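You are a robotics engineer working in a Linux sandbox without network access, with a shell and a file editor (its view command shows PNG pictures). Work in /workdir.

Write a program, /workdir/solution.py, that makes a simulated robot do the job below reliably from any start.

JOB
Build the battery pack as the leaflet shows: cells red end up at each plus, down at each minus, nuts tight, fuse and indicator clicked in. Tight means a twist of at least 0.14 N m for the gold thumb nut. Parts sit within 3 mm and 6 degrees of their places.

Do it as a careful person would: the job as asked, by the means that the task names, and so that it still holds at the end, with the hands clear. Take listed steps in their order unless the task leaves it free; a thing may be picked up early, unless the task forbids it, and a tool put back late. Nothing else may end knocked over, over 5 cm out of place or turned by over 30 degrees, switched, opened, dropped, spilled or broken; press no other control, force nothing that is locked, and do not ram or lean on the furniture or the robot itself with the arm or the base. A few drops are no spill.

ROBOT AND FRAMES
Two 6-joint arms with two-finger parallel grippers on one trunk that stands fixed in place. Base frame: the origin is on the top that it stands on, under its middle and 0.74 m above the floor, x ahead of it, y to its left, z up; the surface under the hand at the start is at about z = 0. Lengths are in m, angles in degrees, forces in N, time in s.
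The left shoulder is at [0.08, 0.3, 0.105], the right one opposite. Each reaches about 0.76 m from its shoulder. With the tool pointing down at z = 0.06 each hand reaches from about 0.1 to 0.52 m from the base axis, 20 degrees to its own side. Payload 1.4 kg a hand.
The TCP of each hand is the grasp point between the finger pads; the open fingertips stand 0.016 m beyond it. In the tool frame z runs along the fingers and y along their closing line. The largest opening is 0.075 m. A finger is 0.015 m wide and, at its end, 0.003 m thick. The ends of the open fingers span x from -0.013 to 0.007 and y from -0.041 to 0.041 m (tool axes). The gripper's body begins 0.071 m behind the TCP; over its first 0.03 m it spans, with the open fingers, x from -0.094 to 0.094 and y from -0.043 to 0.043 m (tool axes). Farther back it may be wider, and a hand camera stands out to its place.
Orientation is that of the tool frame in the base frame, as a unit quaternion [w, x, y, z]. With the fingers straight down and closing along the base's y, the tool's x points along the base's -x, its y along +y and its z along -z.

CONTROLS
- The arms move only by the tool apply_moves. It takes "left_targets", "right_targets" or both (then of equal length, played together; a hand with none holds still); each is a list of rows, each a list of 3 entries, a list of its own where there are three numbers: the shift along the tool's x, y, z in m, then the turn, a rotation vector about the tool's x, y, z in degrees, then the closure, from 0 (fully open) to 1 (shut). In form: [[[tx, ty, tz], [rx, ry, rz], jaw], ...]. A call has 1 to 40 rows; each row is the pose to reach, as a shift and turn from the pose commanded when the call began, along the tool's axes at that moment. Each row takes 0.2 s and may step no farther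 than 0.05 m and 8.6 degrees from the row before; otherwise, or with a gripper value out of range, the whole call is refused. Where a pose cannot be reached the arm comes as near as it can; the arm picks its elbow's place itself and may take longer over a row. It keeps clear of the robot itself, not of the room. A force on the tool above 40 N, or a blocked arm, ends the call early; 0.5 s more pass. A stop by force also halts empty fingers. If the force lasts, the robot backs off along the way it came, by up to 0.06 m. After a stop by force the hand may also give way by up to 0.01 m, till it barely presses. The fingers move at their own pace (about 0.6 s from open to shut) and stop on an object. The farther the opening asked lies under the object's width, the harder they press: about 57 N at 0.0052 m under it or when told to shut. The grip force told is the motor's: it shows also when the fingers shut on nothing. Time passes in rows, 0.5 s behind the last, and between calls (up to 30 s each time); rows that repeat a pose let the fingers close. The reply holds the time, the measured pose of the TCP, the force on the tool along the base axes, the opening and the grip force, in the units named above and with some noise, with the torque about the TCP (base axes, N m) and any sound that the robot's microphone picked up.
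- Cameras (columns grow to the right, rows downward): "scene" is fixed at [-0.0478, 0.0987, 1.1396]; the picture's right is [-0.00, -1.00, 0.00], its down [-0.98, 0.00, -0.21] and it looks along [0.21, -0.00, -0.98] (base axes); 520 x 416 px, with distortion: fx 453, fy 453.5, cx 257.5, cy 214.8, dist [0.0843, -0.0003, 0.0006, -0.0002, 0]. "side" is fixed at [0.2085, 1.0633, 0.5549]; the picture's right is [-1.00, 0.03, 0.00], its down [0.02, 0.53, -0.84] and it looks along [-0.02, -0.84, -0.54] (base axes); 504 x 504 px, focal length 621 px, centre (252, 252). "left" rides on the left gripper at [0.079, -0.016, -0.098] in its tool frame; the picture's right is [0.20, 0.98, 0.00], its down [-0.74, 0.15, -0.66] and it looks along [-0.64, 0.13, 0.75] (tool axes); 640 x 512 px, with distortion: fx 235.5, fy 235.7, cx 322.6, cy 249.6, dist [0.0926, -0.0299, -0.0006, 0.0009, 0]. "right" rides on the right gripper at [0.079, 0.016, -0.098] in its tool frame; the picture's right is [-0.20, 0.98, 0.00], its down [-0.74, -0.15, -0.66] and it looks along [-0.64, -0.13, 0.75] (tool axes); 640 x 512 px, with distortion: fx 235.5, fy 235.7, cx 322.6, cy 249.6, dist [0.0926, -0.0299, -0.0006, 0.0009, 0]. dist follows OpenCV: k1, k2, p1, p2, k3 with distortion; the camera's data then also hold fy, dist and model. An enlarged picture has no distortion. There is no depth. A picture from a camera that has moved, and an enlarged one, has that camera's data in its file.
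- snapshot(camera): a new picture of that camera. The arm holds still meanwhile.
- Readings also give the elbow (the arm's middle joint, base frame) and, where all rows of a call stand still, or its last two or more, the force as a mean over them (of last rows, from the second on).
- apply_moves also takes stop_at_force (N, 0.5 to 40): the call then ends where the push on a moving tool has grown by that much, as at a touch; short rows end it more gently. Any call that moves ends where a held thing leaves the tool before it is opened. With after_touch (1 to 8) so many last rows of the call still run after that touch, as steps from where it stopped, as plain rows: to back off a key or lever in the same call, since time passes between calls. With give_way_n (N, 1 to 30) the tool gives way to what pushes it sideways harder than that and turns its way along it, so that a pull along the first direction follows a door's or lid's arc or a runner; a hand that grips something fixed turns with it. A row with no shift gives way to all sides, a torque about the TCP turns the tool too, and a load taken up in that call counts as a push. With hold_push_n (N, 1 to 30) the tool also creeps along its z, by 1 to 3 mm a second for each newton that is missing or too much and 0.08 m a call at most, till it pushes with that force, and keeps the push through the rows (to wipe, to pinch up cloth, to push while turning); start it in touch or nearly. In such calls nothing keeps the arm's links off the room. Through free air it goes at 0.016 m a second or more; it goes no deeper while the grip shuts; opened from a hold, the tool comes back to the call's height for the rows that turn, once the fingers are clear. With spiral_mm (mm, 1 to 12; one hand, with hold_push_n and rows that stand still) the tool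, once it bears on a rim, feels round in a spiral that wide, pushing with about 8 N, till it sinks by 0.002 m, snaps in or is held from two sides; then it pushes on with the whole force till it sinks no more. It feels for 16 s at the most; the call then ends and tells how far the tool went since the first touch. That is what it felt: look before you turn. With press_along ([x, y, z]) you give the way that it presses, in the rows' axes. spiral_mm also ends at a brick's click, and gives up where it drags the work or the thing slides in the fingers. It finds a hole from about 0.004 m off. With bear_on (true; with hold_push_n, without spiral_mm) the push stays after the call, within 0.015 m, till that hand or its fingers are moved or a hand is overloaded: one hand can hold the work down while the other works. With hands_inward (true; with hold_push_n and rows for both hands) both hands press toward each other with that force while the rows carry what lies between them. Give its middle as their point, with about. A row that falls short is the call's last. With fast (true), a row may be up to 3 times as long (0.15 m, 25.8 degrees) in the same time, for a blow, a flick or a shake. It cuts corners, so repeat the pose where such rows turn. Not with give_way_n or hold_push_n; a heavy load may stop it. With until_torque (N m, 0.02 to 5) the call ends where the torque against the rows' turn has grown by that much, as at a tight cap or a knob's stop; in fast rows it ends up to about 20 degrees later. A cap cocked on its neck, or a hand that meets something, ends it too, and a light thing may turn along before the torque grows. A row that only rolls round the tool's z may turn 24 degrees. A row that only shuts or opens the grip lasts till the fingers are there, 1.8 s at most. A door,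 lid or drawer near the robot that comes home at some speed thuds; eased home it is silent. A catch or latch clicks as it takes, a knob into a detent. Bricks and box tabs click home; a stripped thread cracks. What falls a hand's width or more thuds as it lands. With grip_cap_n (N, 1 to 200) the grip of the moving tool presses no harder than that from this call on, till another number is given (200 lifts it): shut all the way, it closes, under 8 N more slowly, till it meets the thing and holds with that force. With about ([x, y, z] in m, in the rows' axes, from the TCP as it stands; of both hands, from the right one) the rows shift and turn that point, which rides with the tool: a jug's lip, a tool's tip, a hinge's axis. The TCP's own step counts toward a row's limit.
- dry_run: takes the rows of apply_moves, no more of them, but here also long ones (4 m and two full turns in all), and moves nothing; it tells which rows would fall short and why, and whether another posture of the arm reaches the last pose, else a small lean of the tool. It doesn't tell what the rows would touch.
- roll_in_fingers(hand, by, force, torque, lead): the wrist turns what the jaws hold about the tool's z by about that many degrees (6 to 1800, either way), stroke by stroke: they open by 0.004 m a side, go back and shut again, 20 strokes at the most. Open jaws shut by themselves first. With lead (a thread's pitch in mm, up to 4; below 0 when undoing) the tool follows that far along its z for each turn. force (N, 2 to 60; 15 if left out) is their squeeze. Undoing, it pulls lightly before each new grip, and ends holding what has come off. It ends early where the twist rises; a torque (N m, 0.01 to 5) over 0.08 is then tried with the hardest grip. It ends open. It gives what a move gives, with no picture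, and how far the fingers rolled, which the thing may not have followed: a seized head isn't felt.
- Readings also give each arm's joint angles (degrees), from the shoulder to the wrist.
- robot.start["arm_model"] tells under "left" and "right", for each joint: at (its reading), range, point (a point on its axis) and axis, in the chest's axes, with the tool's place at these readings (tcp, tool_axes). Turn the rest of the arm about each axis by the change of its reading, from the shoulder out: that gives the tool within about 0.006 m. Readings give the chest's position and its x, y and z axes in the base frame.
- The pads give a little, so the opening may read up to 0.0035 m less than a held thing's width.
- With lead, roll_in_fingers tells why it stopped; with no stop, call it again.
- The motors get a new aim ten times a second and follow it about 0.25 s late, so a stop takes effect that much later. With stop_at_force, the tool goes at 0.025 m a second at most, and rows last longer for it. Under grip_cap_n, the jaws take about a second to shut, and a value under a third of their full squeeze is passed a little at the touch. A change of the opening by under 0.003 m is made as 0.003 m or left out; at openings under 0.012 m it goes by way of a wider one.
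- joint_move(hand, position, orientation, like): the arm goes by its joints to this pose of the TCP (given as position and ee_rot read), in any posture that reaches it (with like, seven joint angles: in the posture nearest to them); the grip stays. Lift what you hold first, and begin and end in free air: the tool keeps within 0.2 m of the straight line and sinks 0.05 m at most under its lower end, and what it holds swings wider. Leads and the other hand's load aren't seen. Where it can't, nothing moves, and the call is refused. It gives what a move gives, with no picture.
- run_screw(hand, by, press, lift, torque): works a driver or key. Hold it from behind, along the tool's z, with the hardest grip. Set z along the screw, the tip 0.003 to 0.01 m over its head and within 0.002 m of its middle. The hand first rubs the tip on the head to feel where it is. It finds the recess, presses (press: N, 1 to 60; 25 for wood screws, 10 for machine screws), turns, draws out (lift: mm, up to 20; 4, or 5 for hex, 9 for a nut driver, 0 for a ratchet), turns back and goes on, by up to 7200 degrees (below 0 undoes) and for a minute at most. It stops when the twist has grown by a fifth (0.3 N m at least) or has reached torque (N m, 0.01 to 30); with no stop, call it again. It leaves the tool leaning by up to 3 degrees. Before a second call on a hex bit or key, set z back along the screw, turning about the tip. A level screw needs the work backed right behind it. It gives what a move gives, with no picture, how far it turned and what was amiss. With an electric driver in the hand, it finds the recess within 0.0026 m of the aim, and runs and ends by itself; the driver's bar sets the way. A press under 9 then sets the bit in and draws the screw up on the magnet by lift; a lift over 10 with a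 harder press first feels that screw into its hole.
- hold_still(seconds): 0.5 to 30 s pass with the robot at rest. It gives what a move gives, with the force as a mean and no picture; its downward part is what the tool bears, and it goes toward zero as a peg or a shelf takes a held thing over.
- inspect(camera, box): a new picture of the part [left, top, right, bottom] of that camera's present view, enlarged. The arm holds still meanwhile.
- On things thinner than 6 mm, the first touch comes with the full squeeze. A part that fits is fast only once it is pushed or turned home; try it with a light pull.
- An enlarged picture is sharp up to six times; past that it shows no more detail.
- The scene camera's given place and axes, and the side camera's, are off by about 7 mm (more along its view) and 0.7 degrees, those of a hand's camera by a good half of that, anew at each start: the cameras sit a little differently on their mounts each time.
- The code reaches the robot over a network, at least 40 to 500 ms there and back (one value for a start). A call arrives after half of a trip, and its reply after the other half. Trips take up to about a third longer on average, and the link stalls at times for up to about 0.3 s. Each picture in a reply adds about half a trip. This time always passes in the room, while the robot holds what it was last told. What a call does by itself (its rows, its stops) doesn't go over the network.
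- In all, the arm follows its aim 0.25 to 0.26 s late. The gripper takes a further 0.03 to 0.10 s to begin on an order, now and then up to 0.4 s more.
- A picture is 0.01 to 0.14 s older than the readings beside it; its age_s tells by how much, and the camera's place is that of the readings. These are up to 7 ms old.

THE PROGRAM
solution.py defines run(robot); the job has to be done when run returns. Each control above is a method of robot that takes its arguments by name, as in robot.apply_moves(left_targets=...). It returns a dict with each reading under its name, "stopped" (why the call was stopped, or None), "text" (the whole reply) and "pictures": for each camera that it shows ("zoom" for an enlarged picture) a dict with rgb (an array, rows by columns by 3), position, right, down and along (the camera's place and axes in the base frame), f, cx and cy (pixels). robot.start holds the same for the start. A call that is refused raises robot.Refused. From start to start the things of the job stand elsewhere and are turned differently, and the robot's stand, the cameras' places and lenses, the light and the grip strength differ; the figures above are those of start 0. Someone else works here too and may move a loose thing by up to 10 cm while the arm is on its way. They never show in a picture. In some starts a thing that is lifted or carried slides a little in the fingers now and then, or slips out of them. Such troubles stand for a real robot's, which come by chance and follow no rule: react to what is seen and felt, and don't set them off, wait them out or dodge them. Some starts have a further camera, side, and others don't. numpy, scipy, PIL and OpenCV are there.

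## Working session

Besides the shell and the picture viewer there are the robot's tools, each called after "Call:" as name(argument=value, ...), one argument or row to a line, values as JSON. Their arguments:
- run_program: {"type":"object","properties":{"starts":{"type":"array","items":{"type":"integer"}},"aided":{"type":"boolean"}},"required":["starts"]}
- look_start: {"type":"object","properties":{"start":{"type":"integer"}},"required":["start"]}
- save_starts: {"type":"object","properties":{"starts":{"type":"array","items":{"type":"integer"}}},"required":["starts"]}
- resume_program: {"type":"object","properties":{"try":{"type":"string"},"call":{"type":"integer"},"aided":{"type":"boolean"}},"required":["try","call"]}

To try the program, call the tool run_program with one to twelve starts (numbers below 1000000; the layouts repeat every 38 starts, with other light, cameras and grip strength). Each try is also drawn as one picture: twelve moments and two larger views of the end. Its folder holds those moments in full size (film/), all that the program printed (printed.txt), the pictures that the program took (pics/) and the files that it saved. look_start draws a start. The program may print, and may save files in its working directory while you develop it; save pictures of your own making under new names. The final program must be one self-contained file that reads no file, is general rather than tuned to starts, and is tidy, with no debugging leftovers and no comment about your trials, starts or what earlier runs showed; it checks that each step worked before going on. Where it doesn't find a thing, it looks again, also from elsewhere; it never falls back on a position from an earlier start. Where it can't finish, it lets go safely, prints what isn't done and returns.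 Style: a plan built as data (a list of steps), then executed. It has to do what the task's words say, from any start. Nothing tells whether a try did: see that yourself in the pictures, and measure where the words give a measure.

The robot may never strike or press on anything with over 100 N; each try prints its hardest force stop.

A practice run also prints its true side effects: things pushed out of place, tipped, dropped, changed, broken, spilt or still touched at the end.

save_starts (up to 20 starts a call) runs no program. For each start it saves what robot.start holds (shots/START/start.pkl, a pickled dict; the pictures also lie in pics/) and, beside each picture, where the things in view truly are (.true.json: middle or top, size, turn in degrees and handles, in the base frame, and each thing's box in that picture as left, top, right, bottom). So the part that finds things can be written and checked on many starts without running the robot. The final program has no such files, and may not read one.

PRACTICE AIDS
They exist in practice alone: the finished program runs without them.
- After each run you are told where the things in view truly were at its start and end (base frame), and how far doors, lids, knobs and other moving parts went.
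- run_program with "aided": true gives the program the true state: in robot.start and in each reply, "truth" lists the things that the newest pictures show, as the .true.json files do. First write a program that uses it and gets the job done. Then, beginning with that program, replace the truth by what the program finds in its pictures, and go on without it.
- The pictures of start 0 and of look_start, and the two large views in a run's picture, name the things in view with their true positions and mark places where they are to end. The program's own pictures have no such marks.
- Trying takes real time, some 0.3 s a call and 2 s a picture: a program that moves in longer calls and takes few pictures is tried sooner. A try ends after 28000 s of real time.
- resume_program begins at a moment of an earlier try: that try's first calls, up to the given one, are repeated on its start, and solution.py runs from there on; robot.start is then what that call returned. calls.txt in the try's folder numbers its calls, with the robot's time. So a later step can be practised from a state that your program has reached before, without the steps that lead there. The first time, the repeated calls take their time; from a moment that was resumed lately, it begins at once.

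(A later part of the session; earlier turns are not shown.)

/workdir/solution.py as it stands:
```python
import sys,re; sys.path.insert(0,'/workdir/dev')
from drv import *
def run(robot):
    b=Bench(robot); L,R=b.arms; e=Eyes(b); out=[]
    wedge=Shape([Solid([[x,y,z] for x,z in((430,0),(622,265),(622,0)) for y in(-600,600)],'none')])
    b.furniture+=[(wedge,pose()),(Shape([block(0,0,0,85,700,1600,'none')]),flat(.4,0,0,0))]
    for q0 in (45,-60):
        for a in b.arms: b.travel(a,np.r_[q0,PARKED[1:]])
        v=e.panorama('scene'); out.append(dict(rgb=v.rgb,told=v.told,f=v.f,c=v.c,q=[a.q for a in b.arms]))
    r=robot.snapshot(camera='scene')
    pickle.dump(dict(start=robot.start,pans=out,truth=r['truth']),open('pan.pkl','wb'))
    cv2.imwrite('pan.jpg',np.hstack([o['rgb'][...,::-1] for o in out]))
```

View /workdir/view/a.jpg

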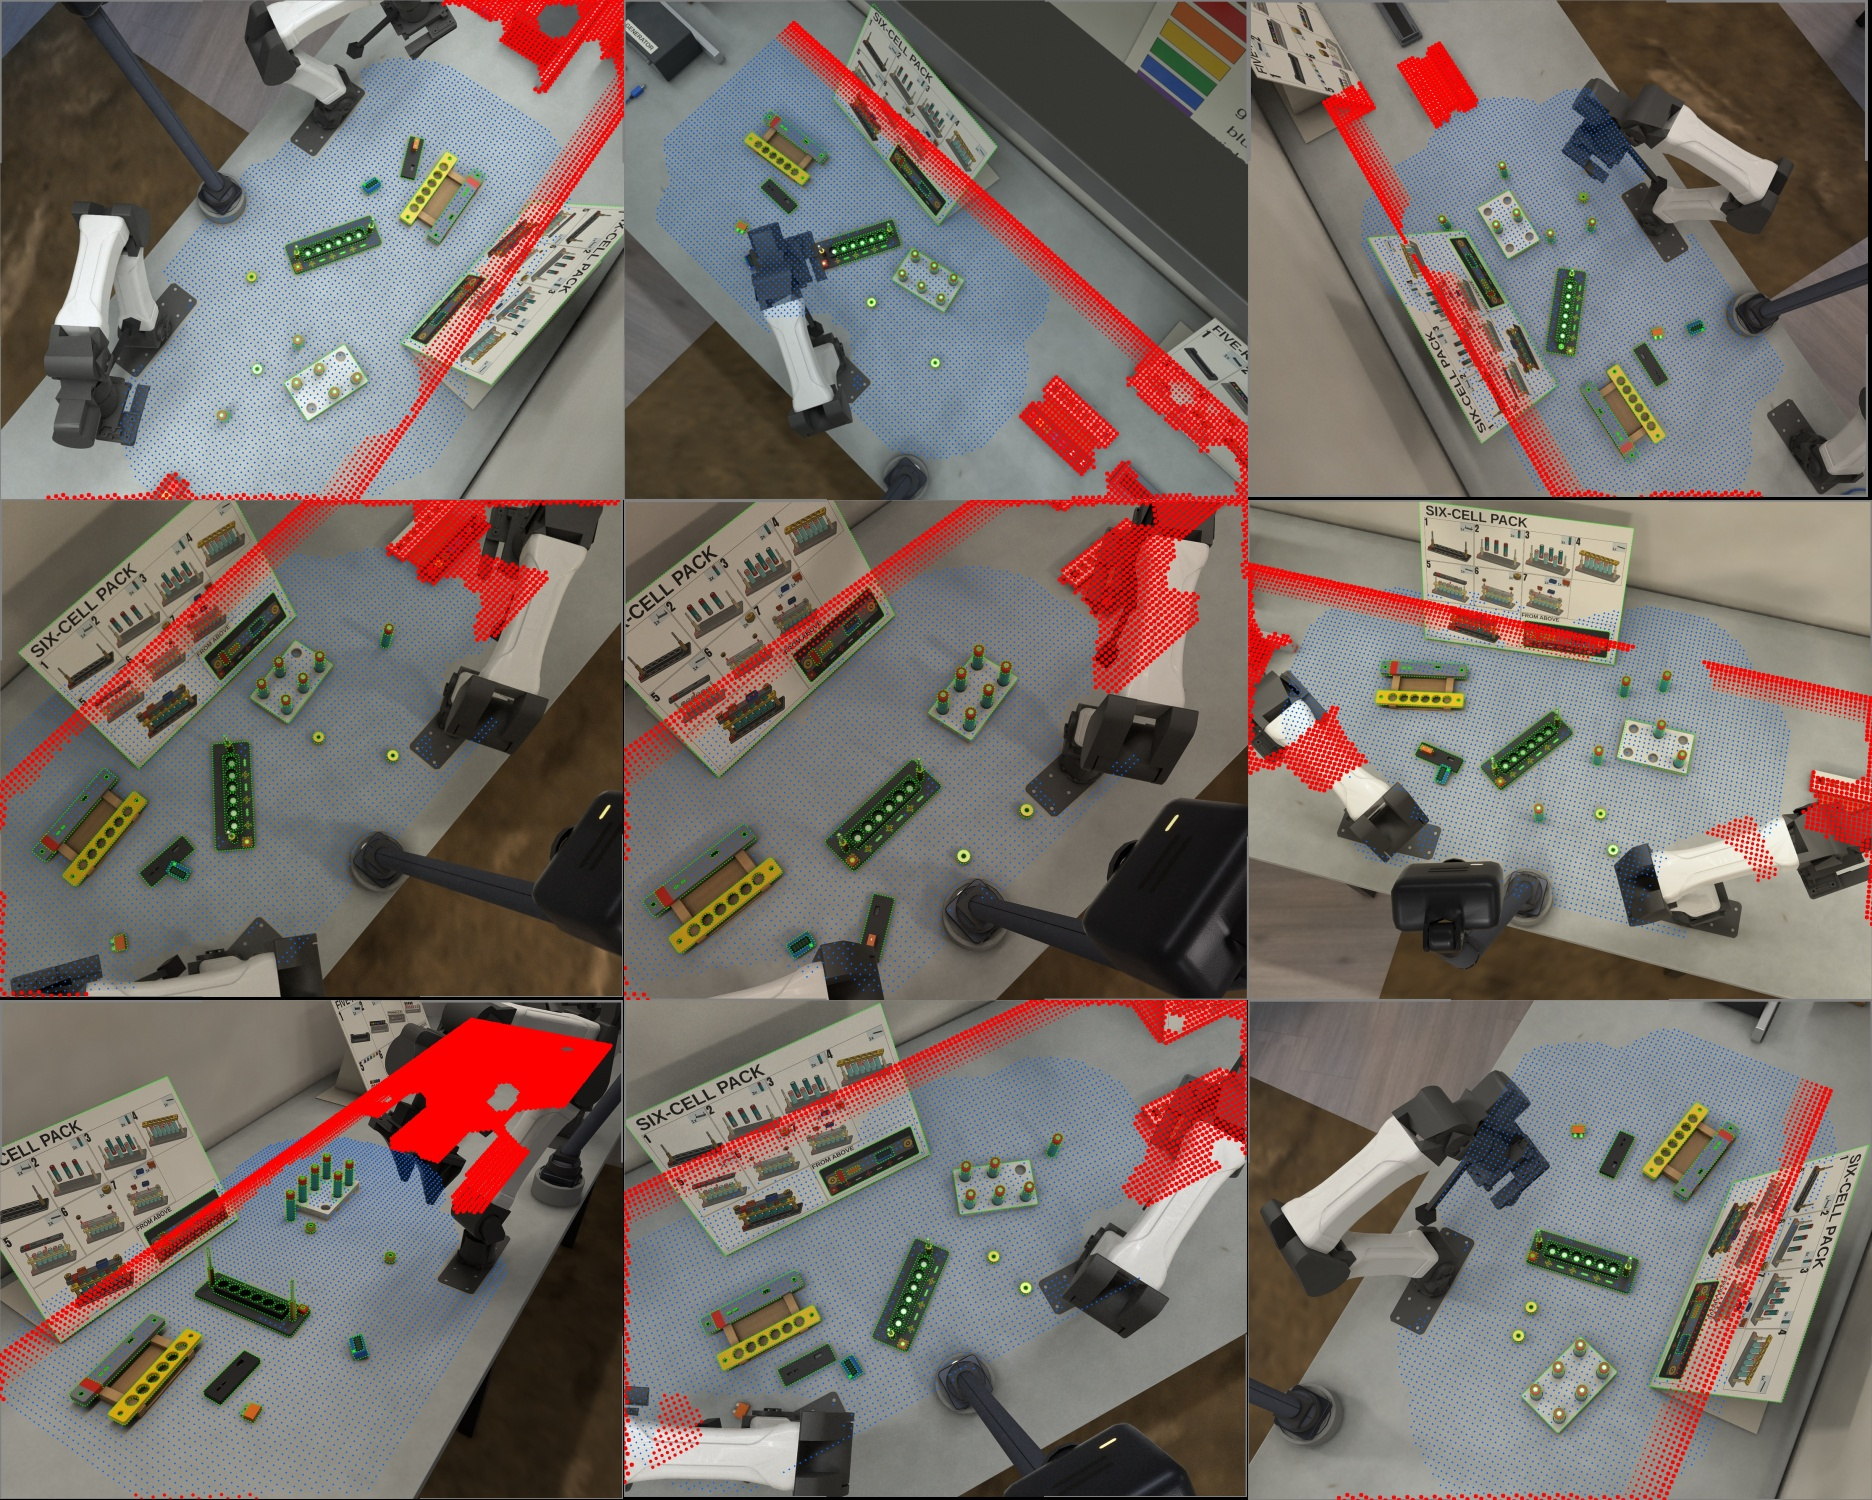

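```bash
cd /workdir; cat runs/028_start4/solution.py; cat runs/028_start4/printed.txt | head -70; cat runs/022_start4/solution.py | head -60
```

```text
import sys; sys.path.insert(0,'/workdir/dev')
from nutx import *
K=np.array([80,80,80,10,10,10.])
def run(robot):
    robot=Count(robot); h=load('/workdir/runs/026_start4/t711.pkl',robot); b=h.bench; L,R=b.arms; e=h.eyes
    names=('plug-in fuse','charge indicator','contact bridge')
    step=PLAN[10]; th=[t for t in b.things if t.kind is FUSE][0]; on=[t for t in b.things if t.kind is BRIDGE][0]
    a=th.parent; o=b.other(a); twin=min(FUSE.twins,key=lambda w:gap(on.pose@step.seat@w,th.pose)[1])
    def tool(height): return raised(on.pose@step.seat@twin,height)@inv(th.T)
    def off(): return offset(step.seat@twin,inv(on.pose)@th.pose)*U
    def near(): p=corners_of([th]); return np.vstack([p+.03,p-.03])
    def push(F):
        p=th.T[:3,3]; q=a.q; P=spread_over(a.chain.tool(np.vstack([q,q+1e-3*np.eye(6)])),p[None])[:,0]; J=(P[1:]-P[0])/np.radians(1e-3)
        c=a.readings_for(tool(off()[2]*MM-.001))+np.degrees(J@(-F*Z)/K); a.follow(a.line(a.chain.tool(c),.004)+[a.chain.tool(c)])
    for F in [6,10,13,16,19,22]:
        push(F); txt=a.reply['text']; o1=off()
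        print(F,o1[:3],off(),'F',a.force,a.torque,'click' in txt)
        if 'click' in txt: print([l for l in txt.split('\n') if 'click' in l],a.reply.keys()); break
    print(txt); push(0); a.trim[:]=0; h.leave(a,th,step,on,twin); h.look(a,[th,on],near());h.look(o,[th,on],near()); print(off())
    save(h,robot,'s10.pkl'); print('CALL',robot.n)
    step=PLAN[11]; th=[t for t in b.things if t.kind is INDICATOR][0]
    c=Planner(b,th,spots_of(b)).chain(on.pose@step.seat,step.clear,lambda g:True); print([name(x) for x in c]); h.take(c[0],th)
    c=Planner(b,th,spots_of(b)).chain(on.pose@step.seat,step.clear,lambda g:True); print([name(x) for x in c]); hold=c[1]; a=hold.arm; o=b.other(a); twin=hold.twin
    bottom=th.shape.corners[(th.shape.corners@step.seat[2,:3]).argsort()[:8]]
    h.go(a,tool(.019)); h.look(a,[th]+h.pack()); a.glide(tool(.012),.005); a.settle(tool(.012),carry(th.T,bottom)); h.look(a,[th]+h.pack(),near()); print(off())
    q=e.vantage(o,[th,on],[a.camera.pose[:3,3]]); b.travel(o,q)
    h.look(o,h.pack()+[th]); print(off()); h.look(o,[th]+h.pack(),near()); print(off())
    print(tr(robot,names)); save(h,robot,'t%d.pkl'%robot.n); print('CALL',robot.n)
6 [-0.72  0.6   4.28] [-0.72  0.6   4.28 -0.    0.23 -0.06] F [0.4 0.6 6.3] [ 0.01 -0.06  0.05] False
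10 [0.04 0.95 3.19] [0.04 0.95 3.19 0.16 0.02 0.13] F [-0.9  0.3 10.3] [ 0.03 -0.14  0.02] False
13 [0.42 1.35 2.04] [ 0.42  1.35  2.04  0.31 -0.11  0.02] F [-1.   0.  12.7] [-0.02 -0.17  0.05] False
   !! c715 apply_moves {'heard': 'snap'} None
16 [ 1.09  2.12 -3.39] [ 1.09  2.12 -3.39  0.65 -0.52 -0.06] F [-0.9  0.2 14.7] [-0.02 -0.28  0.08] False
19 [ 1.22  2.15 -4.21] [ 1.22  2.15 -4.21  0.65 -0.33 -0.07] F [-1.3  0.6 20. ] [ 0.   -0.29  0.08] False
22 [ 3.36  2.6  -6.22] [ 3.36  2.6  -6.22  0.79 -0.87 -0.13] F [-1.1  0.9 22.6] [ 0.02 -0.37  0.06] False
t: 899.7
left_position: [0.2522, -0.0244, 0.0956]
left_ee_rot: [0.512, -0.032, 0.858, 0.018]
left_force: [-1.1, 0.9, 22.6]
left_torque: [0.02, -0.37, 0.06]
left_gripper_width: 0.0248
left_grip_force: 56.9
left_joint angles: [78.6, 13.8, 0.0, 107.6, 45.5, 150.8, 75.2]
left_elbow: [0.0761, 0.219, 0.3609]
right_position: [0.3302, -0.055, 0.2615]
right_ee_rot: [-0.38, 0.861, -0.334, -0.04]
right_force: [0.1, -0.8, -1.0]
right_torque: [0.01, 0.01, -0.02]
right_gripper_width: 0.0364
right_grip_force: 0.0
right_joint angles: [37.1, -9.9, 0.0, 93.6, 57.9, 64.4, -91.4]
right_elbow: [0.04, -0.315, 0.3649]
left joints allow a turn about the tool's z of: [200.0, -40.0]
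chest position: [-0.0002, 0.0001, 0.105]
chest axes: [[1.0, 0.0, 0.0002], [0.0, 1.0, 0.0], [-0.0002, 0.0, 1.0]]
   !! c721 inspect {'1.98 times; it has an f, cx and cy of its own': ''} None
    v150 c721 l fus 1.00/42 d0.1 a0.1; bri 0.95/186 d0.1 a0.1
   !! c722 inspect {'3.35 times; it has an f, cx and cy of its own': ''} None
    v151 c722 r fus 1.00/34 d0.3 a0.2; bri 0.98/275 d0.1 a0.0
[ 0.07  0.21  0.12 -0.19  0.06  0.06]
CALL 722
['L+15@13', 'L+15@13']
   !! c726 inspect {'3.45 times; it has an f, cx and cy of its own': ''} None
    v152 c726 l ind 0.91/222 d0.7 a0.8
   !! c729 inspect {'3.22 times; it has an f, cx and cy of its own': ''} None
    v153 c729 l ind 0.91/224 d0.5 a0.2
   !! c733 inspect {'2.94 times; it has an f, cx and cy of its own': ''} None
    v154 c733 l ind 0.99/181 d0.2 a0.5
['L+14@13', 'L+14@13']
   !! c735 inspect {'2.02 times; it has an f, cx and cy of its own': ''} None
    v155 c735 l ind 1.00/126 d0.1 a0.2; bas 0.99/310 d0.9 a0.1; bri 0.98/192 d0.2 a0.1
   !! c742 inspect {'2.63 times; it has an f, cx and cy of its own': ''} None
    v156 c742 l ind 1.00/164 d0.0 a0.2; bas 0.99/308 d0.2 a0.0; bri 1.00/142 d0.2 a0.1
[-0.17  0.22 11.58  0.23 -0.33 -0.23]
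   !! c744 apply_moves {'right hand out of reach, approached as far as the arm can': 'row 7 (row 7: the arm would meet the other arm; short by 0.02 m and 5.0 degrees)'} None
Traceback (most recent call last):
  File "solution.py", line 26, in run
    q=e.vantage(o,[th,on],[a.camera.pose[:3,3]]); b.travel(o,q)
                                                  ~~~~~~~~^^^^^
  File "/workdir/src/f_bench.py", line 165, in travel
    arm.follow(aims[1:])
    ~~~~~~~~~~^^^^^^^^^^
  File "/workdir/src/e_arm.py", line 72, in follow
    raise Trouble(f"the {self.side} arm was stopped: {reply['stopped'] or short[0]}")
e_arm.Trouble: the right arm was stopped: row 7 (row 7: the arm would meet the other arm; short by 0.02 m and 5.0 degrees)
import sys; sys.path.insert(0,'/workdir/dev')
from nutx import *
def run(robot):
    robot=Count(robot); h=load('/workdir/runs/020_start4/s9.pkl',robot); b=h.bench; L,R=b.arms; e=h.eyes
    names=('plug-in fuse','charge indicator','contact bridge')
    step=PLAN[10]; th=[t for t in b.things if t.kind is FUSE][0]; on=[t for t in b.things if t.kind is BRIDGE][0]
    c=Planner(b,th,spots_of(b)).chain(on.pose@step.seat,step.clear,lambda g:True); h.take(c[0],th)
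    c=Planner(b,th,spots_of(b)).chain(on.pose@step.seat,step.clear,lambda g:True); hold=c[1]; a=hold.arm; o=b.other(a)
    def tool(height): return raised(on.pose@step.seat@hold.twin,height)@inv(th.T)
    def off(): return offset(step.seat@hold.twin,inv(on.pose)@th.pose)*U
    def sd(): return np.sqrt(np.diag(b.belief.spread(on.frame().inverse()@th.frame())))*U
    bottom=th.shape.corners[(th.shape.corners@step.seat[2,:3]).argsort()[:16]]
    def near(): p=corners_of([th]); return np.vstack([p+.03,p-.03])
    h.go(a,tool(.019)); h.look(a,[th]+h.pack()); a.glide(tool(.012),.005); a.settle(tool(.012),carry(th.T,bottom)); h.look(a,[th]+h.pack(),near()); print(off(),sd())
    t0=time.time(); q=e.vantage(o,[th,on],[a.camera.pose[:3,3]]); print('vantage',q,time.time()-t0); b.travel(o,q)
    h.look(o,h.pack()+[th]); print(off(),sd()); h.look(o,[th]+h.pack(),near()); print(off(),sd())
    a.settle(tool(.0105),carry(th.T,bottom),.0004); h.look(o,[th]+h.pack(),near()); print(off(),sd())
    save(h,robot,'t%d.pkl'%robot.n); print('CALL',robot.n)
    for i in range(14):
        a.follow([shifted(a.aim,-0.002*Z),shifted(a.aim,-0.004*Z),shifted(a.aim,-0.004*Z)]); txt=a.reply['text']
        h.look(o,[th,on],near()); print(i,off(),'F',a.force,'click' in txt)
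        if 'click' in txt: print(txt); break
    print(tr(robot,names))
```

```bash
cd /workdir; for r in 017 018 019 020; do echo "== $r"; cat runs/${r}_start4/solution.py | tail -n +3 | cut -c1-220; grep -v '^    v\|!! c.*inspect' runs/${r}_start4/printed.txt | cut -c1-260 | head -40; done
```

```text
== 017
def run(robot):
    robot=Count(robot); h=load('/workdir/runs/016_start4/s8.pkl',robot); b=h.bench
    bridge=[t for t in b.things if t.kind is BRIDGE][0]
    for k in(9,):
        step=PLAN[k]; step.let_go=0.006
        try: hold,th,on=bring(h,step)
        except Trouble:
            th=[t for t in b.things if t.kind is NUT and not t.fitted][0]; th.reset(flat(.113,.029,0,0),spread_of((3,3,.3),(.3,.3,.01))); hold,th,on=bring(h,step)
        a=hold.arm
        hi,lo=sweep(h,a,th,inv(th.T)); now=0 if lo<=0<=hi else 360; print('sweep',hi,lo,now)
        hgt=(inv(on.pose)@th.pose)[2,3]-step.seat[2,3]; grasp=inv(th.T); S=step.seat@hold.twin
        def tool(phi,z): return on.pose@raised(S,z)@spin(Z,phi)@grasp
        def turn(p0,p1,z0,z1,per=8,**o):
            n=math.ceil(abs(p1-p0)/per); a.follow([a.aim_for(tool(p,z)) for p,z in zip(np.linspace(p0,p1,n+1)[1:],np.linspace(z0,z1,n+1)[1:])],**o)
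        def where(): return (inv(on.pose)@a.pose@inv(grasp))[:3,3]*1000-step.seat[:3,3]*1000
        a.trim[:]=0; end=False
        turn(now,hi,hgt-.004,hgt-.004,16,fast=True)
        for i in range(16):
            d=(hi-lo)/360*MM
            if hgt-d<0.0003:
                save(h,robot,'n9.pkl'); print('CALL',robot.n)
                p=hi
                while p>lo+10 and not end:
                    turn(p,p-10,hgt-.003,hgt-.003); p-=10; print('      %d'%(hi-p),a.torque,a.force,'lag %.1f'%(a.chain.solve(a.aim)-a.q)[5],a.reply[a.side+'_grip_force'])
                    end=abs(a.torque[2])>0.2
                d*=(hi-p)/(hi-lo); lo_=p
            else: turn(hi,lo,hgt-.003,hgt-d-.003,16,fast=True); lo_=lo
            print('  stroke',i,'w',where(),'tq',a.torque,'F',a.force,'g',a.reply[a.side+'_grip_force'],a.width,'t',robot.t)
            hgt-=d
            if a.held: a.held=None; th.fitted=True; th.reset(raised(S,hgt),spread_of((.3,.3,1),(.5,.5,.01)),on)
            else: th.T=raised(S,hgt); th.loosen(spread_of((.05,.05,.3),(.1,.1,.01)))
            grasp=hold.grip.T
            a.set_jaws(0.036); turn(lo_,hi,hgt+.002,hgt+.002,24,fast=True)
            bridge.loosen(spread_of((.05,.05,.1),(.05,.2,.02)))
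            h.look(a,[th]+[t for t in h.pack() if t.kind in(BASE,BRIDGE)],corners_of([th])+np.array([[0,0,0]])); hgt=th.T[2,3]-step.seat[2,3]
            print('    height %.2f'%(hgt*1000),'bridge',offset(at(0,0,73),bridge.T)*U,'base',on.T[:3,3]*1000,'%.2f'%yaw_of(on.T),'w',where())
            if end or hgt<-.0008: break
            a.settle(tool(hi,hgt),within=.0015,tries=1); a.set_jaws(0,grip_cap_n=15); a.trim[:]=0
        a.set_jaws(.036,grip_cap_n=200); a.glide(raised(a.pose,.025),.006)
        save(h,robot,'s%d.pkl'%k); print('CALL',robot.n)
  plan nut L+0@7 c 433 t 0
  plan nut L+0@7 c 441 t 600.7
    in hand [ 0.14 -0.58  1.02 -0.67 -0.3  -0.09] 0.0198
  plan nut L+0@6 c 451 t 613.4
    first 8.3 F [ 1.2 -0.9  6.4]
    seen 8.2 F [ 1.2 -0.9  6.4]
sweep 444.0 204.0 360
  stroke 0 w [0.43 0.2  4.84] tq [-0.41 -0.23  0.05] F [ 0.1  0.6 -0.9] g 57.5 0.0194 t 634.4
    height 4.87 bridge [-0.71  0.12 -0.2   0.04 -0.16 -0.07] base [264.91  11.43   0.26] 93.56 w [ 0.34 -1.8   9.79]
  stroke 1 w [ 1.4  -3.68 -0.21] tq [ 0.04 -0.04  0.03] F [ 1.1 -1.1 -1.4] g 10.6 0.0202 t 645.8
    height 3.81 bridge [-0.71  0.14 -0.2   0.03 -0.18 -0.07] base [264.94  11.43   0.26] 93.55 w [-0.48 -0.95  6.06]
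  stroke 2 w [ 1.27 -2.17  0.6 ] tq [ 0.01  0.06 -0.01] F [ 2.2 -0.7  0.6] g 15.1 0.0202 t 657.4
    height 3.13 bridge [-0.7   0.16 -0.2   0.03 -0.2  -0.07] base [264.96  11.45   0.26] 93.54 w [-0.39 -0.47  5.09]
  stroke 3 w [ 0.71 -1.61  3.89] tq [0.01 0.06 0.04] F [ 0.7 -0.8  3.1] g 11.3 0.0202 t 668.2
    height 2.58 bridge [-0.69  0.2  -0.19  0.03 -0.26 -0.06] base [264.97  11.46   0.27] 93.54 w [-0.17 -1.54  4.33]
  stroke 4 w [ 0.42 -1.89  0.52] tq [-0.1   0.01  0.03] F [ 1.7 -0.8  1.5] g 10.7 0.0202 t 679.4
    height 1.74 bridge [-0.68  0.21 -0.2   0.04 -0.24 -0.06] base [264.98  11.46   0.27] 93.54 w [-0.34 -1.06  3.79]
  stroke 5 w [ 1.18 -1.56 -1.36] tq [-0.12 -0.07  0.05] F [ 0.5  1.7 -0.7] g 11.2 0.0202 t 690.8
    height 0.86 bridge [-0.68  0.25 -0.24  0.03 -0.22 -0.06] base [264.97  11.44   0.27] 93.54 w [-0.89 -1.93  3.22]
CALL 512
      10 [-0.03  0.02  0.07] [-0.5 -0.6  0.4] lag -1.0 12.0
      20 [-0.01 -0.04  0.02] [-0.7  0.4  1.1] lag -0.3 11.7
      30 [0.07 0.05 0.04] [-0.3 -1.5  0.6] lag -0.7 12.0
      40 [0.   0.04 0.04] [-0.2 -0.3 -0.7] lag -0.3 11.5
      50 [0.05 0.05 0.06] [-0.8  0.4 -0.5] lag -0.6 11.7
      60 [-0.09  0.04  0.03] [-0.7  1.   0.2] lag -0.8 11.5
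      70 [0.04 0.03 0.04] [-0.4  0.4 -0.5] lag -0.8 12.1
      80 [0.01 0.02 0.08] [-1.4  0.3  0. ] lag -0.7 12.1
      90 [-0.02 -0.06  0.05] [-1.   1.3  0.5] lag -0.4 12.3
      100 [ 0.08 -0.06  0.02] [-0.8  2.3  0.2] lag -0.7 11.9
      110 [0.   0.05 0.01] [-0.6  0.3 -0.8] lag -0.6 11.8
      120 [ 0.02 -0.05  0.04] [-1.5  0.9  1.8] lag -0.6 12.2
      130 [-0.01 -0.08  0.03] [-0.7  1.4  0.4] lag -0.8 11.3
      140 [-0.06  0.1   0.02] [1.8 0.3 0.8] lag -0.6 11.6
      150 [-0.02 -0.03  0.02] [0.4 0.6 1.5] lag -0.5 11.6
      160 [0. 0. 0.] [1.1 0.5 1.8] lag -0.7 12.1
      170 [-0.02 -0.09  0.03] [ 1.2 -0.7  0.6] lag -0.6 11.7
      180 [-0.02 -0.08  0.03] [ 0.8 -0.4  0.6] lag -0.5 11.9
      190 [ 0.   -0.05  0.01] [-0.5  0.5  1.2] lag -0.4 11.6
      200 [-0.05 -0.05  0.02] [1.3 0.1 1.5] lag -0.6 11.6
== 018
def run(robot):
    robot=Count(robot); h=load('/workdir/runs/017_start4/s9.pkl',robot); b=h.bench
    on=[t for t in b.things if t.kind is BASE][0]; bridge=[t for t in b.things if t.kind is BRIDGE][0]
    nuts=sorted((t for t in b.things if t.kind is NUT),key=lambda t:-t.T[0,3])
    def tr():
        r=robot.inspect(camera='scene',box=[150,100,400,300])
        print('    truth',[(t['name'][:4],t['centre'][2],t['yaw'],t['tilt']) for t in r['truth'] if t['name'] in('gold thumb nut','contact bridge','pack base')],[k for k in r if k not in('truth','pictures','text','stoppe
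    for th,a,lim in((nuts[0],b.arms[0],.3),(nuts[1],b.arms[1],.3),(nuts[0],b.arms[0],1)):
        grasp=NUT.grips[0].T; hi,lo=sweep(h,a,th,grasp); S=th.T
        def tool(phi,z): return on.pose@raised(S,z)@spin(Z,phi)@grasp
        def turn(p0,p1,z0,z1,per=8,**o):
            n=math.ceil(abs(p1-p0)/per); a.follow([a.aim_for(tool(p,z)) for p,z in zip(np.linspace(p0,p1,n+1)[1:],np.linspace(z0,z1,n+1)[1:])],**o)
        h.park(b.other(a)); h.go(a,tool(hi,.025),.036); h.look(a,[on,bridge,th]); a.glide(tool(hi,0),.005); end=False; tr()
        for i in range(4):
            a.settle(tool(hi,0),within=.001,tries=2); a.set_jaws(0,grip_cap_n=200); p=hi; out=[]; a.trim[:]=0
            while p>lo+10 and not end:
                turn(p,p-8,-.004,-.004); p-=8; out.append('%.2f'%a.torque[2]); end=a.torque[2]>lim
                for k,v in a.reply.items():
                    if 'sound' in k or 'hear' in k: print(k,v); end=True
            print(' '.join(out),'turned',hi-p,a.reply[a.side+'_grip_force']); a.set_jaws(.036); turn(p,hi,.002,.002,24,fast=True); tr()
            th.loosen(spread_of((.05,.05,.5),(.1,.1,.01))); h.look(a,[on,bridge,th],corners_of([th])); print('    h',th.T[2,3]*1000); S=S.copy(); S[2,3]=th.T[2,3]
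            if end: break
        a.glide(raised(a.pose,.025),.006); save(h,robot,'t%d.pkl'%robot.n); print('CALL',robot.n)
    truth [('pack', 0.046, 93.0, 0), ('cont', 0.079, 93.0, 1), ('gold', 0.089, -47.0, 1), ('gold', 0.091, 48.0, 0)] ['2.09 times; it has an f, cx and cy of its own']
0.41 turned 8.0 57.1
    truth [('pack', 0.046, 93.0, 0), ('cont', 0.079, 93.0, 1), ('gold', 0.089, -47.0, 1), ('gold', 0.091, 48.0, 0)] ['2.09 times; it has an f, cx and cy of its own']
    h 81.98867895597128
CALL 667
    truth [('pack', 0.046, 93.0, 0), ('cont', 0.079, 93.0, 1), ('gold', 0.089, -47.0, 1), ('gold', 0.091, 48.0, 0)] ['2.09 times; it has an f, cx and cy of its own']
0.26 0.24 0.23 0.25 0.28 0.27 0.25 0.31 turned 64.0 57.2
    truth [('pack', 0.046, 93.0, 0), ('cont', 0.079, 93.0, 1), ('gold', 0.089, -47.0, 1), ('gold', 0.091, -11.0, 0)] ['2.09 times; it has an f, cx and cy of its own']
    h 83.91093875025993
CALL 688
    truth [('pack', 0.046, 93.0, 0), ('cont', 0.079, 93.0, 1), ('gold', 0.089, -47.0, 1), ('gold', 0.091, -11.0, 0)] ['2.09 times; it has an f, cx and cy of its own']
0.46 0.32 0.44 0.47 0.28 0.28 0.40 0.30 0.45 0.36 0.24 0.35 0.37 0.36 0.55 0.30 0.25 0.42 0.35 0.43 0.41 0.25 0.37 0.36 0.29 0.49 0.37 0.22 0.39 turned 232.0 56.3
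    truth [('pack', 0.046, 91.0, 0), ('cont', 0.079, 91.0, 1), ('gold', 0.089, -48.0, 1), ('gold', 0.091, -12.0, 0)] ['2.09 times; it has an f, cx and cy of its own']
    h 81.94598530281601
0.32 0.26 0.42 0.42 0.26 0.35 0.40 0.28 0.47 0.39 0.23 0.42 0.33 0.36 0.54 0.32 0.30 0.35 0.32 0.46 0.46 0.22 0.29 0.39 0.29 0.47 0.37 0.24 0.43 turned 232.0 57.1
    truth [('pack', 0.046, 90.0, 0), ('cont', 0.079, 90.0, 1), ('gold', 0.089, -50.0, 1), ('gold', 0.091, -13.0, 0)] ['2.09 times; it has an f, cx and cy of its own']
    h 82.05868867367293
0.36 0.32 0.43 0.42 0.25 0.33 0.41 0.29 0.45 0.37 0.24 0.36 0.40 0.35 0.46 0.34 0.24 0.39 0.30 0.32 0.42 0.25 0.33 0.40 0.25 0.38 0.39 0.18 0.35 turned 232.0 57.7
    truth [('pack', 0.046, 88.0, 0), ('cont', 0.079, 88.0, 1), ('gold', 0.089, -52.0, 1), ('gold', 0.091, -15.0, 0)] ['2.09 times; it has an f, cx and cy of its own']
    h 82.06690263695815
0.45 0.31 0.32 0.43 0.26 0.29 0.39 0.26 0.43 0.39 0.17 0.32 0.36 0.29 0.47 0.36 0.14 0.47 0.36 0.47 0.43 0.27 0.22 0.39 0.25 0.47 0.40 0.21 0.34 turned 232.0 56.7
    truth [('pack', 0.046, 86.0, 0), ('cont', 0.079, 86.0, 1), ('gold', 0.089, -54.0, 1), ('gold', 0.091, -18.0, 0)] ['2.09 times; it has an f, cx and cy of its own']
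    h 82.09722706481048
CALL 842
== 019
def run(robot):
    robot=Count(robot); h=load('/workdir/runs/017_start4/s9.pkl',robot); b=h.bench
    on=[t for t in b.things if t.kind is BASE][0]; bridge=[t for t in b.things if t.kind is BRIDGE][0]
    B,A=sorted((t for t in b.things if t.kind is NUT),key=lambda t:-t.T[0,3]); L,R=b.arms
    def tr():
        r=robot.inspect(camera='scene',box=[150,100,400,300])
        return [(t['name'][:2],t['centre'][2],t['yaw'],t['tilt']) for t in r['truth'] if t['name'] in('gold thumb nut','contact bridge','pack base')]
    for th,a,total,lim in((A,R,48,1),(B,L,-400,1),(A,R,432,.3),(B,L,400,.3),(A,R,200,.33)):
        grasp=NUT.grips[0].T; hi,lo=sweep(h,a,th,grasp); S=th.T; sg=np.sign(total); p0=hi if sg>0 else lo; done=0
        def tool(phi,z): return on.pose@raised(S,z)@spin(Z,phi)@grasp
        def turn(p0,p1,z0,z1,per=8,**o):
            n=math.ceil(abs(p1-p0)/per); a.follow([a.aim_for(tool(p,z)) for p,z in zip(np.linspace(p0,p1,n+1)[1:],np.linspace(z0,z1,n+1)[1:])],**o)
        h.park(b.other(a)); h.go(a,tool(p0,.025),.036); h.look(a,[on,bridge,th]); a.glide(tool(p0,0),.005); end=False; print('NUT','A' if th is A else 'B',total)
        while not end:
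            a.settle(tool(p0,0),within=.001,tries=2); a.set_jaws(0,grip_cap_n=200); p=p0; out=[]; a.trim[:]=0
            while abs(p-p0)<hi-lo-16 and not end:
                turn(p,p-16*sg,-.003,-.003); p-=16*sg; done+=16; out.append('%.2f'%a.torque[2]); end=a.torque[2]>lim or done>=abs(total)
            a.set_jaws(.036); turn(p,p0,.002,.002,24,fast=True)
            th.loosen(spread_of((.05,.05,.5),(.1,.1,.01))); h.look(a,[on,bridge,th],corners_of([th])); S=S.copy(); S[2,3]=th.T[2,3]
            print(' '.join(out),'turned',p0-p,'h %.2f'%(th.T[2,3]*1000),tr())
        a.glide(raised(a.pose,.025),.006)
    save(h,robot,'t.pkl'); print('CALL',robot.n)
NUT A 48
0.24 0.25 0.25 turned 48.0 h 83.79 [('pa', 0.046, 93.0, 0), ('co', 0.079, 93.0, 1), ('go', 0.089, -47.0, 1), ('go', 0.091, 4.0, 0)]
NUT B -400
Traceback (most recent call last):
  File "solution.py", line 19, in run
    turn(p,p-16*sg,-.003,-.003); p-=16*sg; done+=16; out.append('%.2f'%a.torque[2]); end=a.torque[2]>lim or done>=abs(total)
    ~~~~^^^^^^^^^^^^^^^^^^^^^^^
  File "solution.py", line 14, in turn
    n=math.ceil(abs(p1-p0)/per); a.follow([a.aim_for(tool(p,z)) for p,z in zip(np.linspace(p0,p1,n+1)[1:],np.linspace(z0,z1,n+1)[1:])],**o)
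                                 ~~~~~~~~^^^^^^^^^^^^^^^^^^^^^^^^^^^^^^^^^^^^^^^^^^^^^^^^^^^^^^^^^^^^^^^^^^^^^^^^^^^^^^^^^^^^^^^^^^^^^^^^^^
  File "/workdir/src/e_arm.py", line 60, in follow
    raise Trouble(f"the {self.side} arm was stopped: {reply['stopped'] or short[0]}")
e_arm.Trouble: the left arm was stopped: stopped in row 2 (left hand): the held thing left the tool; the commanded pose is now the measured one
== 020
def run(robot):
    robot=Count(robot); h=load('/workdir/runs/016_start4/s8.pkl',robot); b=h.bench; L,R=b.arms
    A=[t for t in b.things if t.kind is NUT and t.fitted][0]; B=[t for t in b.things if t.kind is NUT and not t.fitted][0]
    screw(h,R,A,460,cap=15)
    step=PLAN[9]; step.let_go=0.0055
    try: hold,th,on=bring(h,step)
    except Trouble:
        B.reset(flat(.113,.029,0,0),spread_of((3,3,.3),(.3,.3,.01))); hold,th,on=bring(h,step)
    h.leave(hold.arm,B,step,on,hold.twin); B.T=raised(B.T,.005); print(tr(robot))
    screw(h,L,B,1850,cap=15)
    save(h,robot,'t%d.pkl'%robot.n)
    screw(h,L,B,900,.24); screw(h,R,A,500,.24,step=8); screw(h,L,B,40,.3,step=8)
    save(h,robot,'s9.pkl'); print('CALL',robot.n)
NUT -0.08215294286858892 460
0.01 turned 234.0 h 83.00 [('pa', 0.046, 94.0, 0), ('co', 0.078, 93.0, 0), ('go', 0.007, 18.0, 0), ('go', 0.09, 176.0, 0)]
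0.01 turned 226.0 h 82.28 [('pa', 0.046, 94.0, 0), ('co', 0.078, 94.0, 0), ('go', 0.007, 18.0, 0), ('go', 0.09, -47.0, 0)]
  plan nut L+0@7 c 456 t 608.2
  plan nut L+0@7 c 464 t 627.4
    in hand [-0.11  0.3  -0.26 -0.2  -0.05 -0.08] 0.0198
  plan nut L+0@7 c 474 t 639.3
    first 5.9 F [-0.2 -1.4  1.7]
    down 5.9 F [ 0.1  0.4 -1. ]
    seen 5.7 F [ 0.1  0.4 -1. ]
[('pa', 0.046, 94.0, 0), ('co', 0.078, 94.0, 0), ('go', 0.095, 66.0, 0), ('go', 0.09, -47.0, 0)]
NUT 0.08175980397599966 1850
0.08 turned 240.0 h 87.16 [('pa', 0.046, 94.0, 0), ('co', 0.078, 94.0, 0), ('go', 0.095, -173.0, 0), ('go', 0.09, -47.0, 0)]
0.05 turned 240.0 h 86.52 [('pa', 0.046, 94.0, 0), ('co', 0.078, 94.0, 0), ('go', 0.094, -50.0, 0), ('go', 0.09, -47.0, 0)]
0.07 turned 240.0 h 85.64 [('pa', 0.046, 94.0, 0), ('co', 0.078, 94.0, 0), ('go', 0.093, 70.0, 0), ('go', 0.09, -47.0, 0)]
0.06 turned 240.0 h 84.94 [('pa', 0.046, 94.0, 0), ('co', 0.078, 94.0, 0), ('go', 0.093, -168.0, 0), ('go', 0.09, -47.0, 0)]
0.04 turned 240.0 h 84.45 [('pa', 0.046, 94.0, 0), ('co', 0.078, 94.0, 0), ('go', 0.092, -46.0, 0), ('go', 0.09, -47.0, 0)]
0.05 turned 240.0 h 83.88 [('pa', 0.046, 94.0, 0), ('co', 0.078, 94.0, 0), ('go', 0.091, 75.0, 0), ('go', 0.09, -47.0, 0)]
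0.03 turned 240.0 h 82.99 [('pa', 0.046, 94.0, 0), ('co', 0.078, 94.0, 0), ('go', 0.091, -163.0, 0), ('go', 0.09, -47.0, 0)]
0.03 turned 170.0 h 82.61 [('pa', 0.046, 93.0, 0), ('co', 0.078, 94.0, 0), ('go', 0.09, 28.0, 0), ('go', 0.09, -47.0, 0)]
NUT 0.08190433586911906 900
0.03 0.05 0.06 -0.02 0.04 0.04 0.05 0.05 0.04 0.05 0.05 0.00 0.04 0.00 turned 224.0 h 81.98 [('pa', 0.046, 93.0, 0), ('co', 0.078, 94.0, 0), ('go', 0.09, 165.0, 0), ('go', 0.09, -47.0, 0)]
0.00 0.04 -0.01 0.07 0.06 0.14 0.25 turned 112.0 h 81.64 [('pa', 0.046, 93.0, 0), ('co', 0.078, 94.0, 0), ('go', 0.089, 56.0, 0), ('go', 0.09, -47.0, 0)]
NUT -0.08215043737861132 500
0.10 0.08 0.06 0.11 0.12 0.13 0.20 0.13 0.16 0.18 0.25 turned 88.0 h 81.96 [('pa', 0.046, 93.0, 0), ('co', 0.078, 93.0, 0), ('go', 0.089, 56.0, 0), ('go', 0.09, -131.0, 0)]
NUT 0.08180970822512311 40
0.33 turned 8.0 h 82.06 [('pa', 0.046, 93.0, 0), ('co', 0.078, 93.0, 0), ('go', 0.089, 56.0, 0), ('go', 0.09, -131.0, 0)]
CALL 656
```

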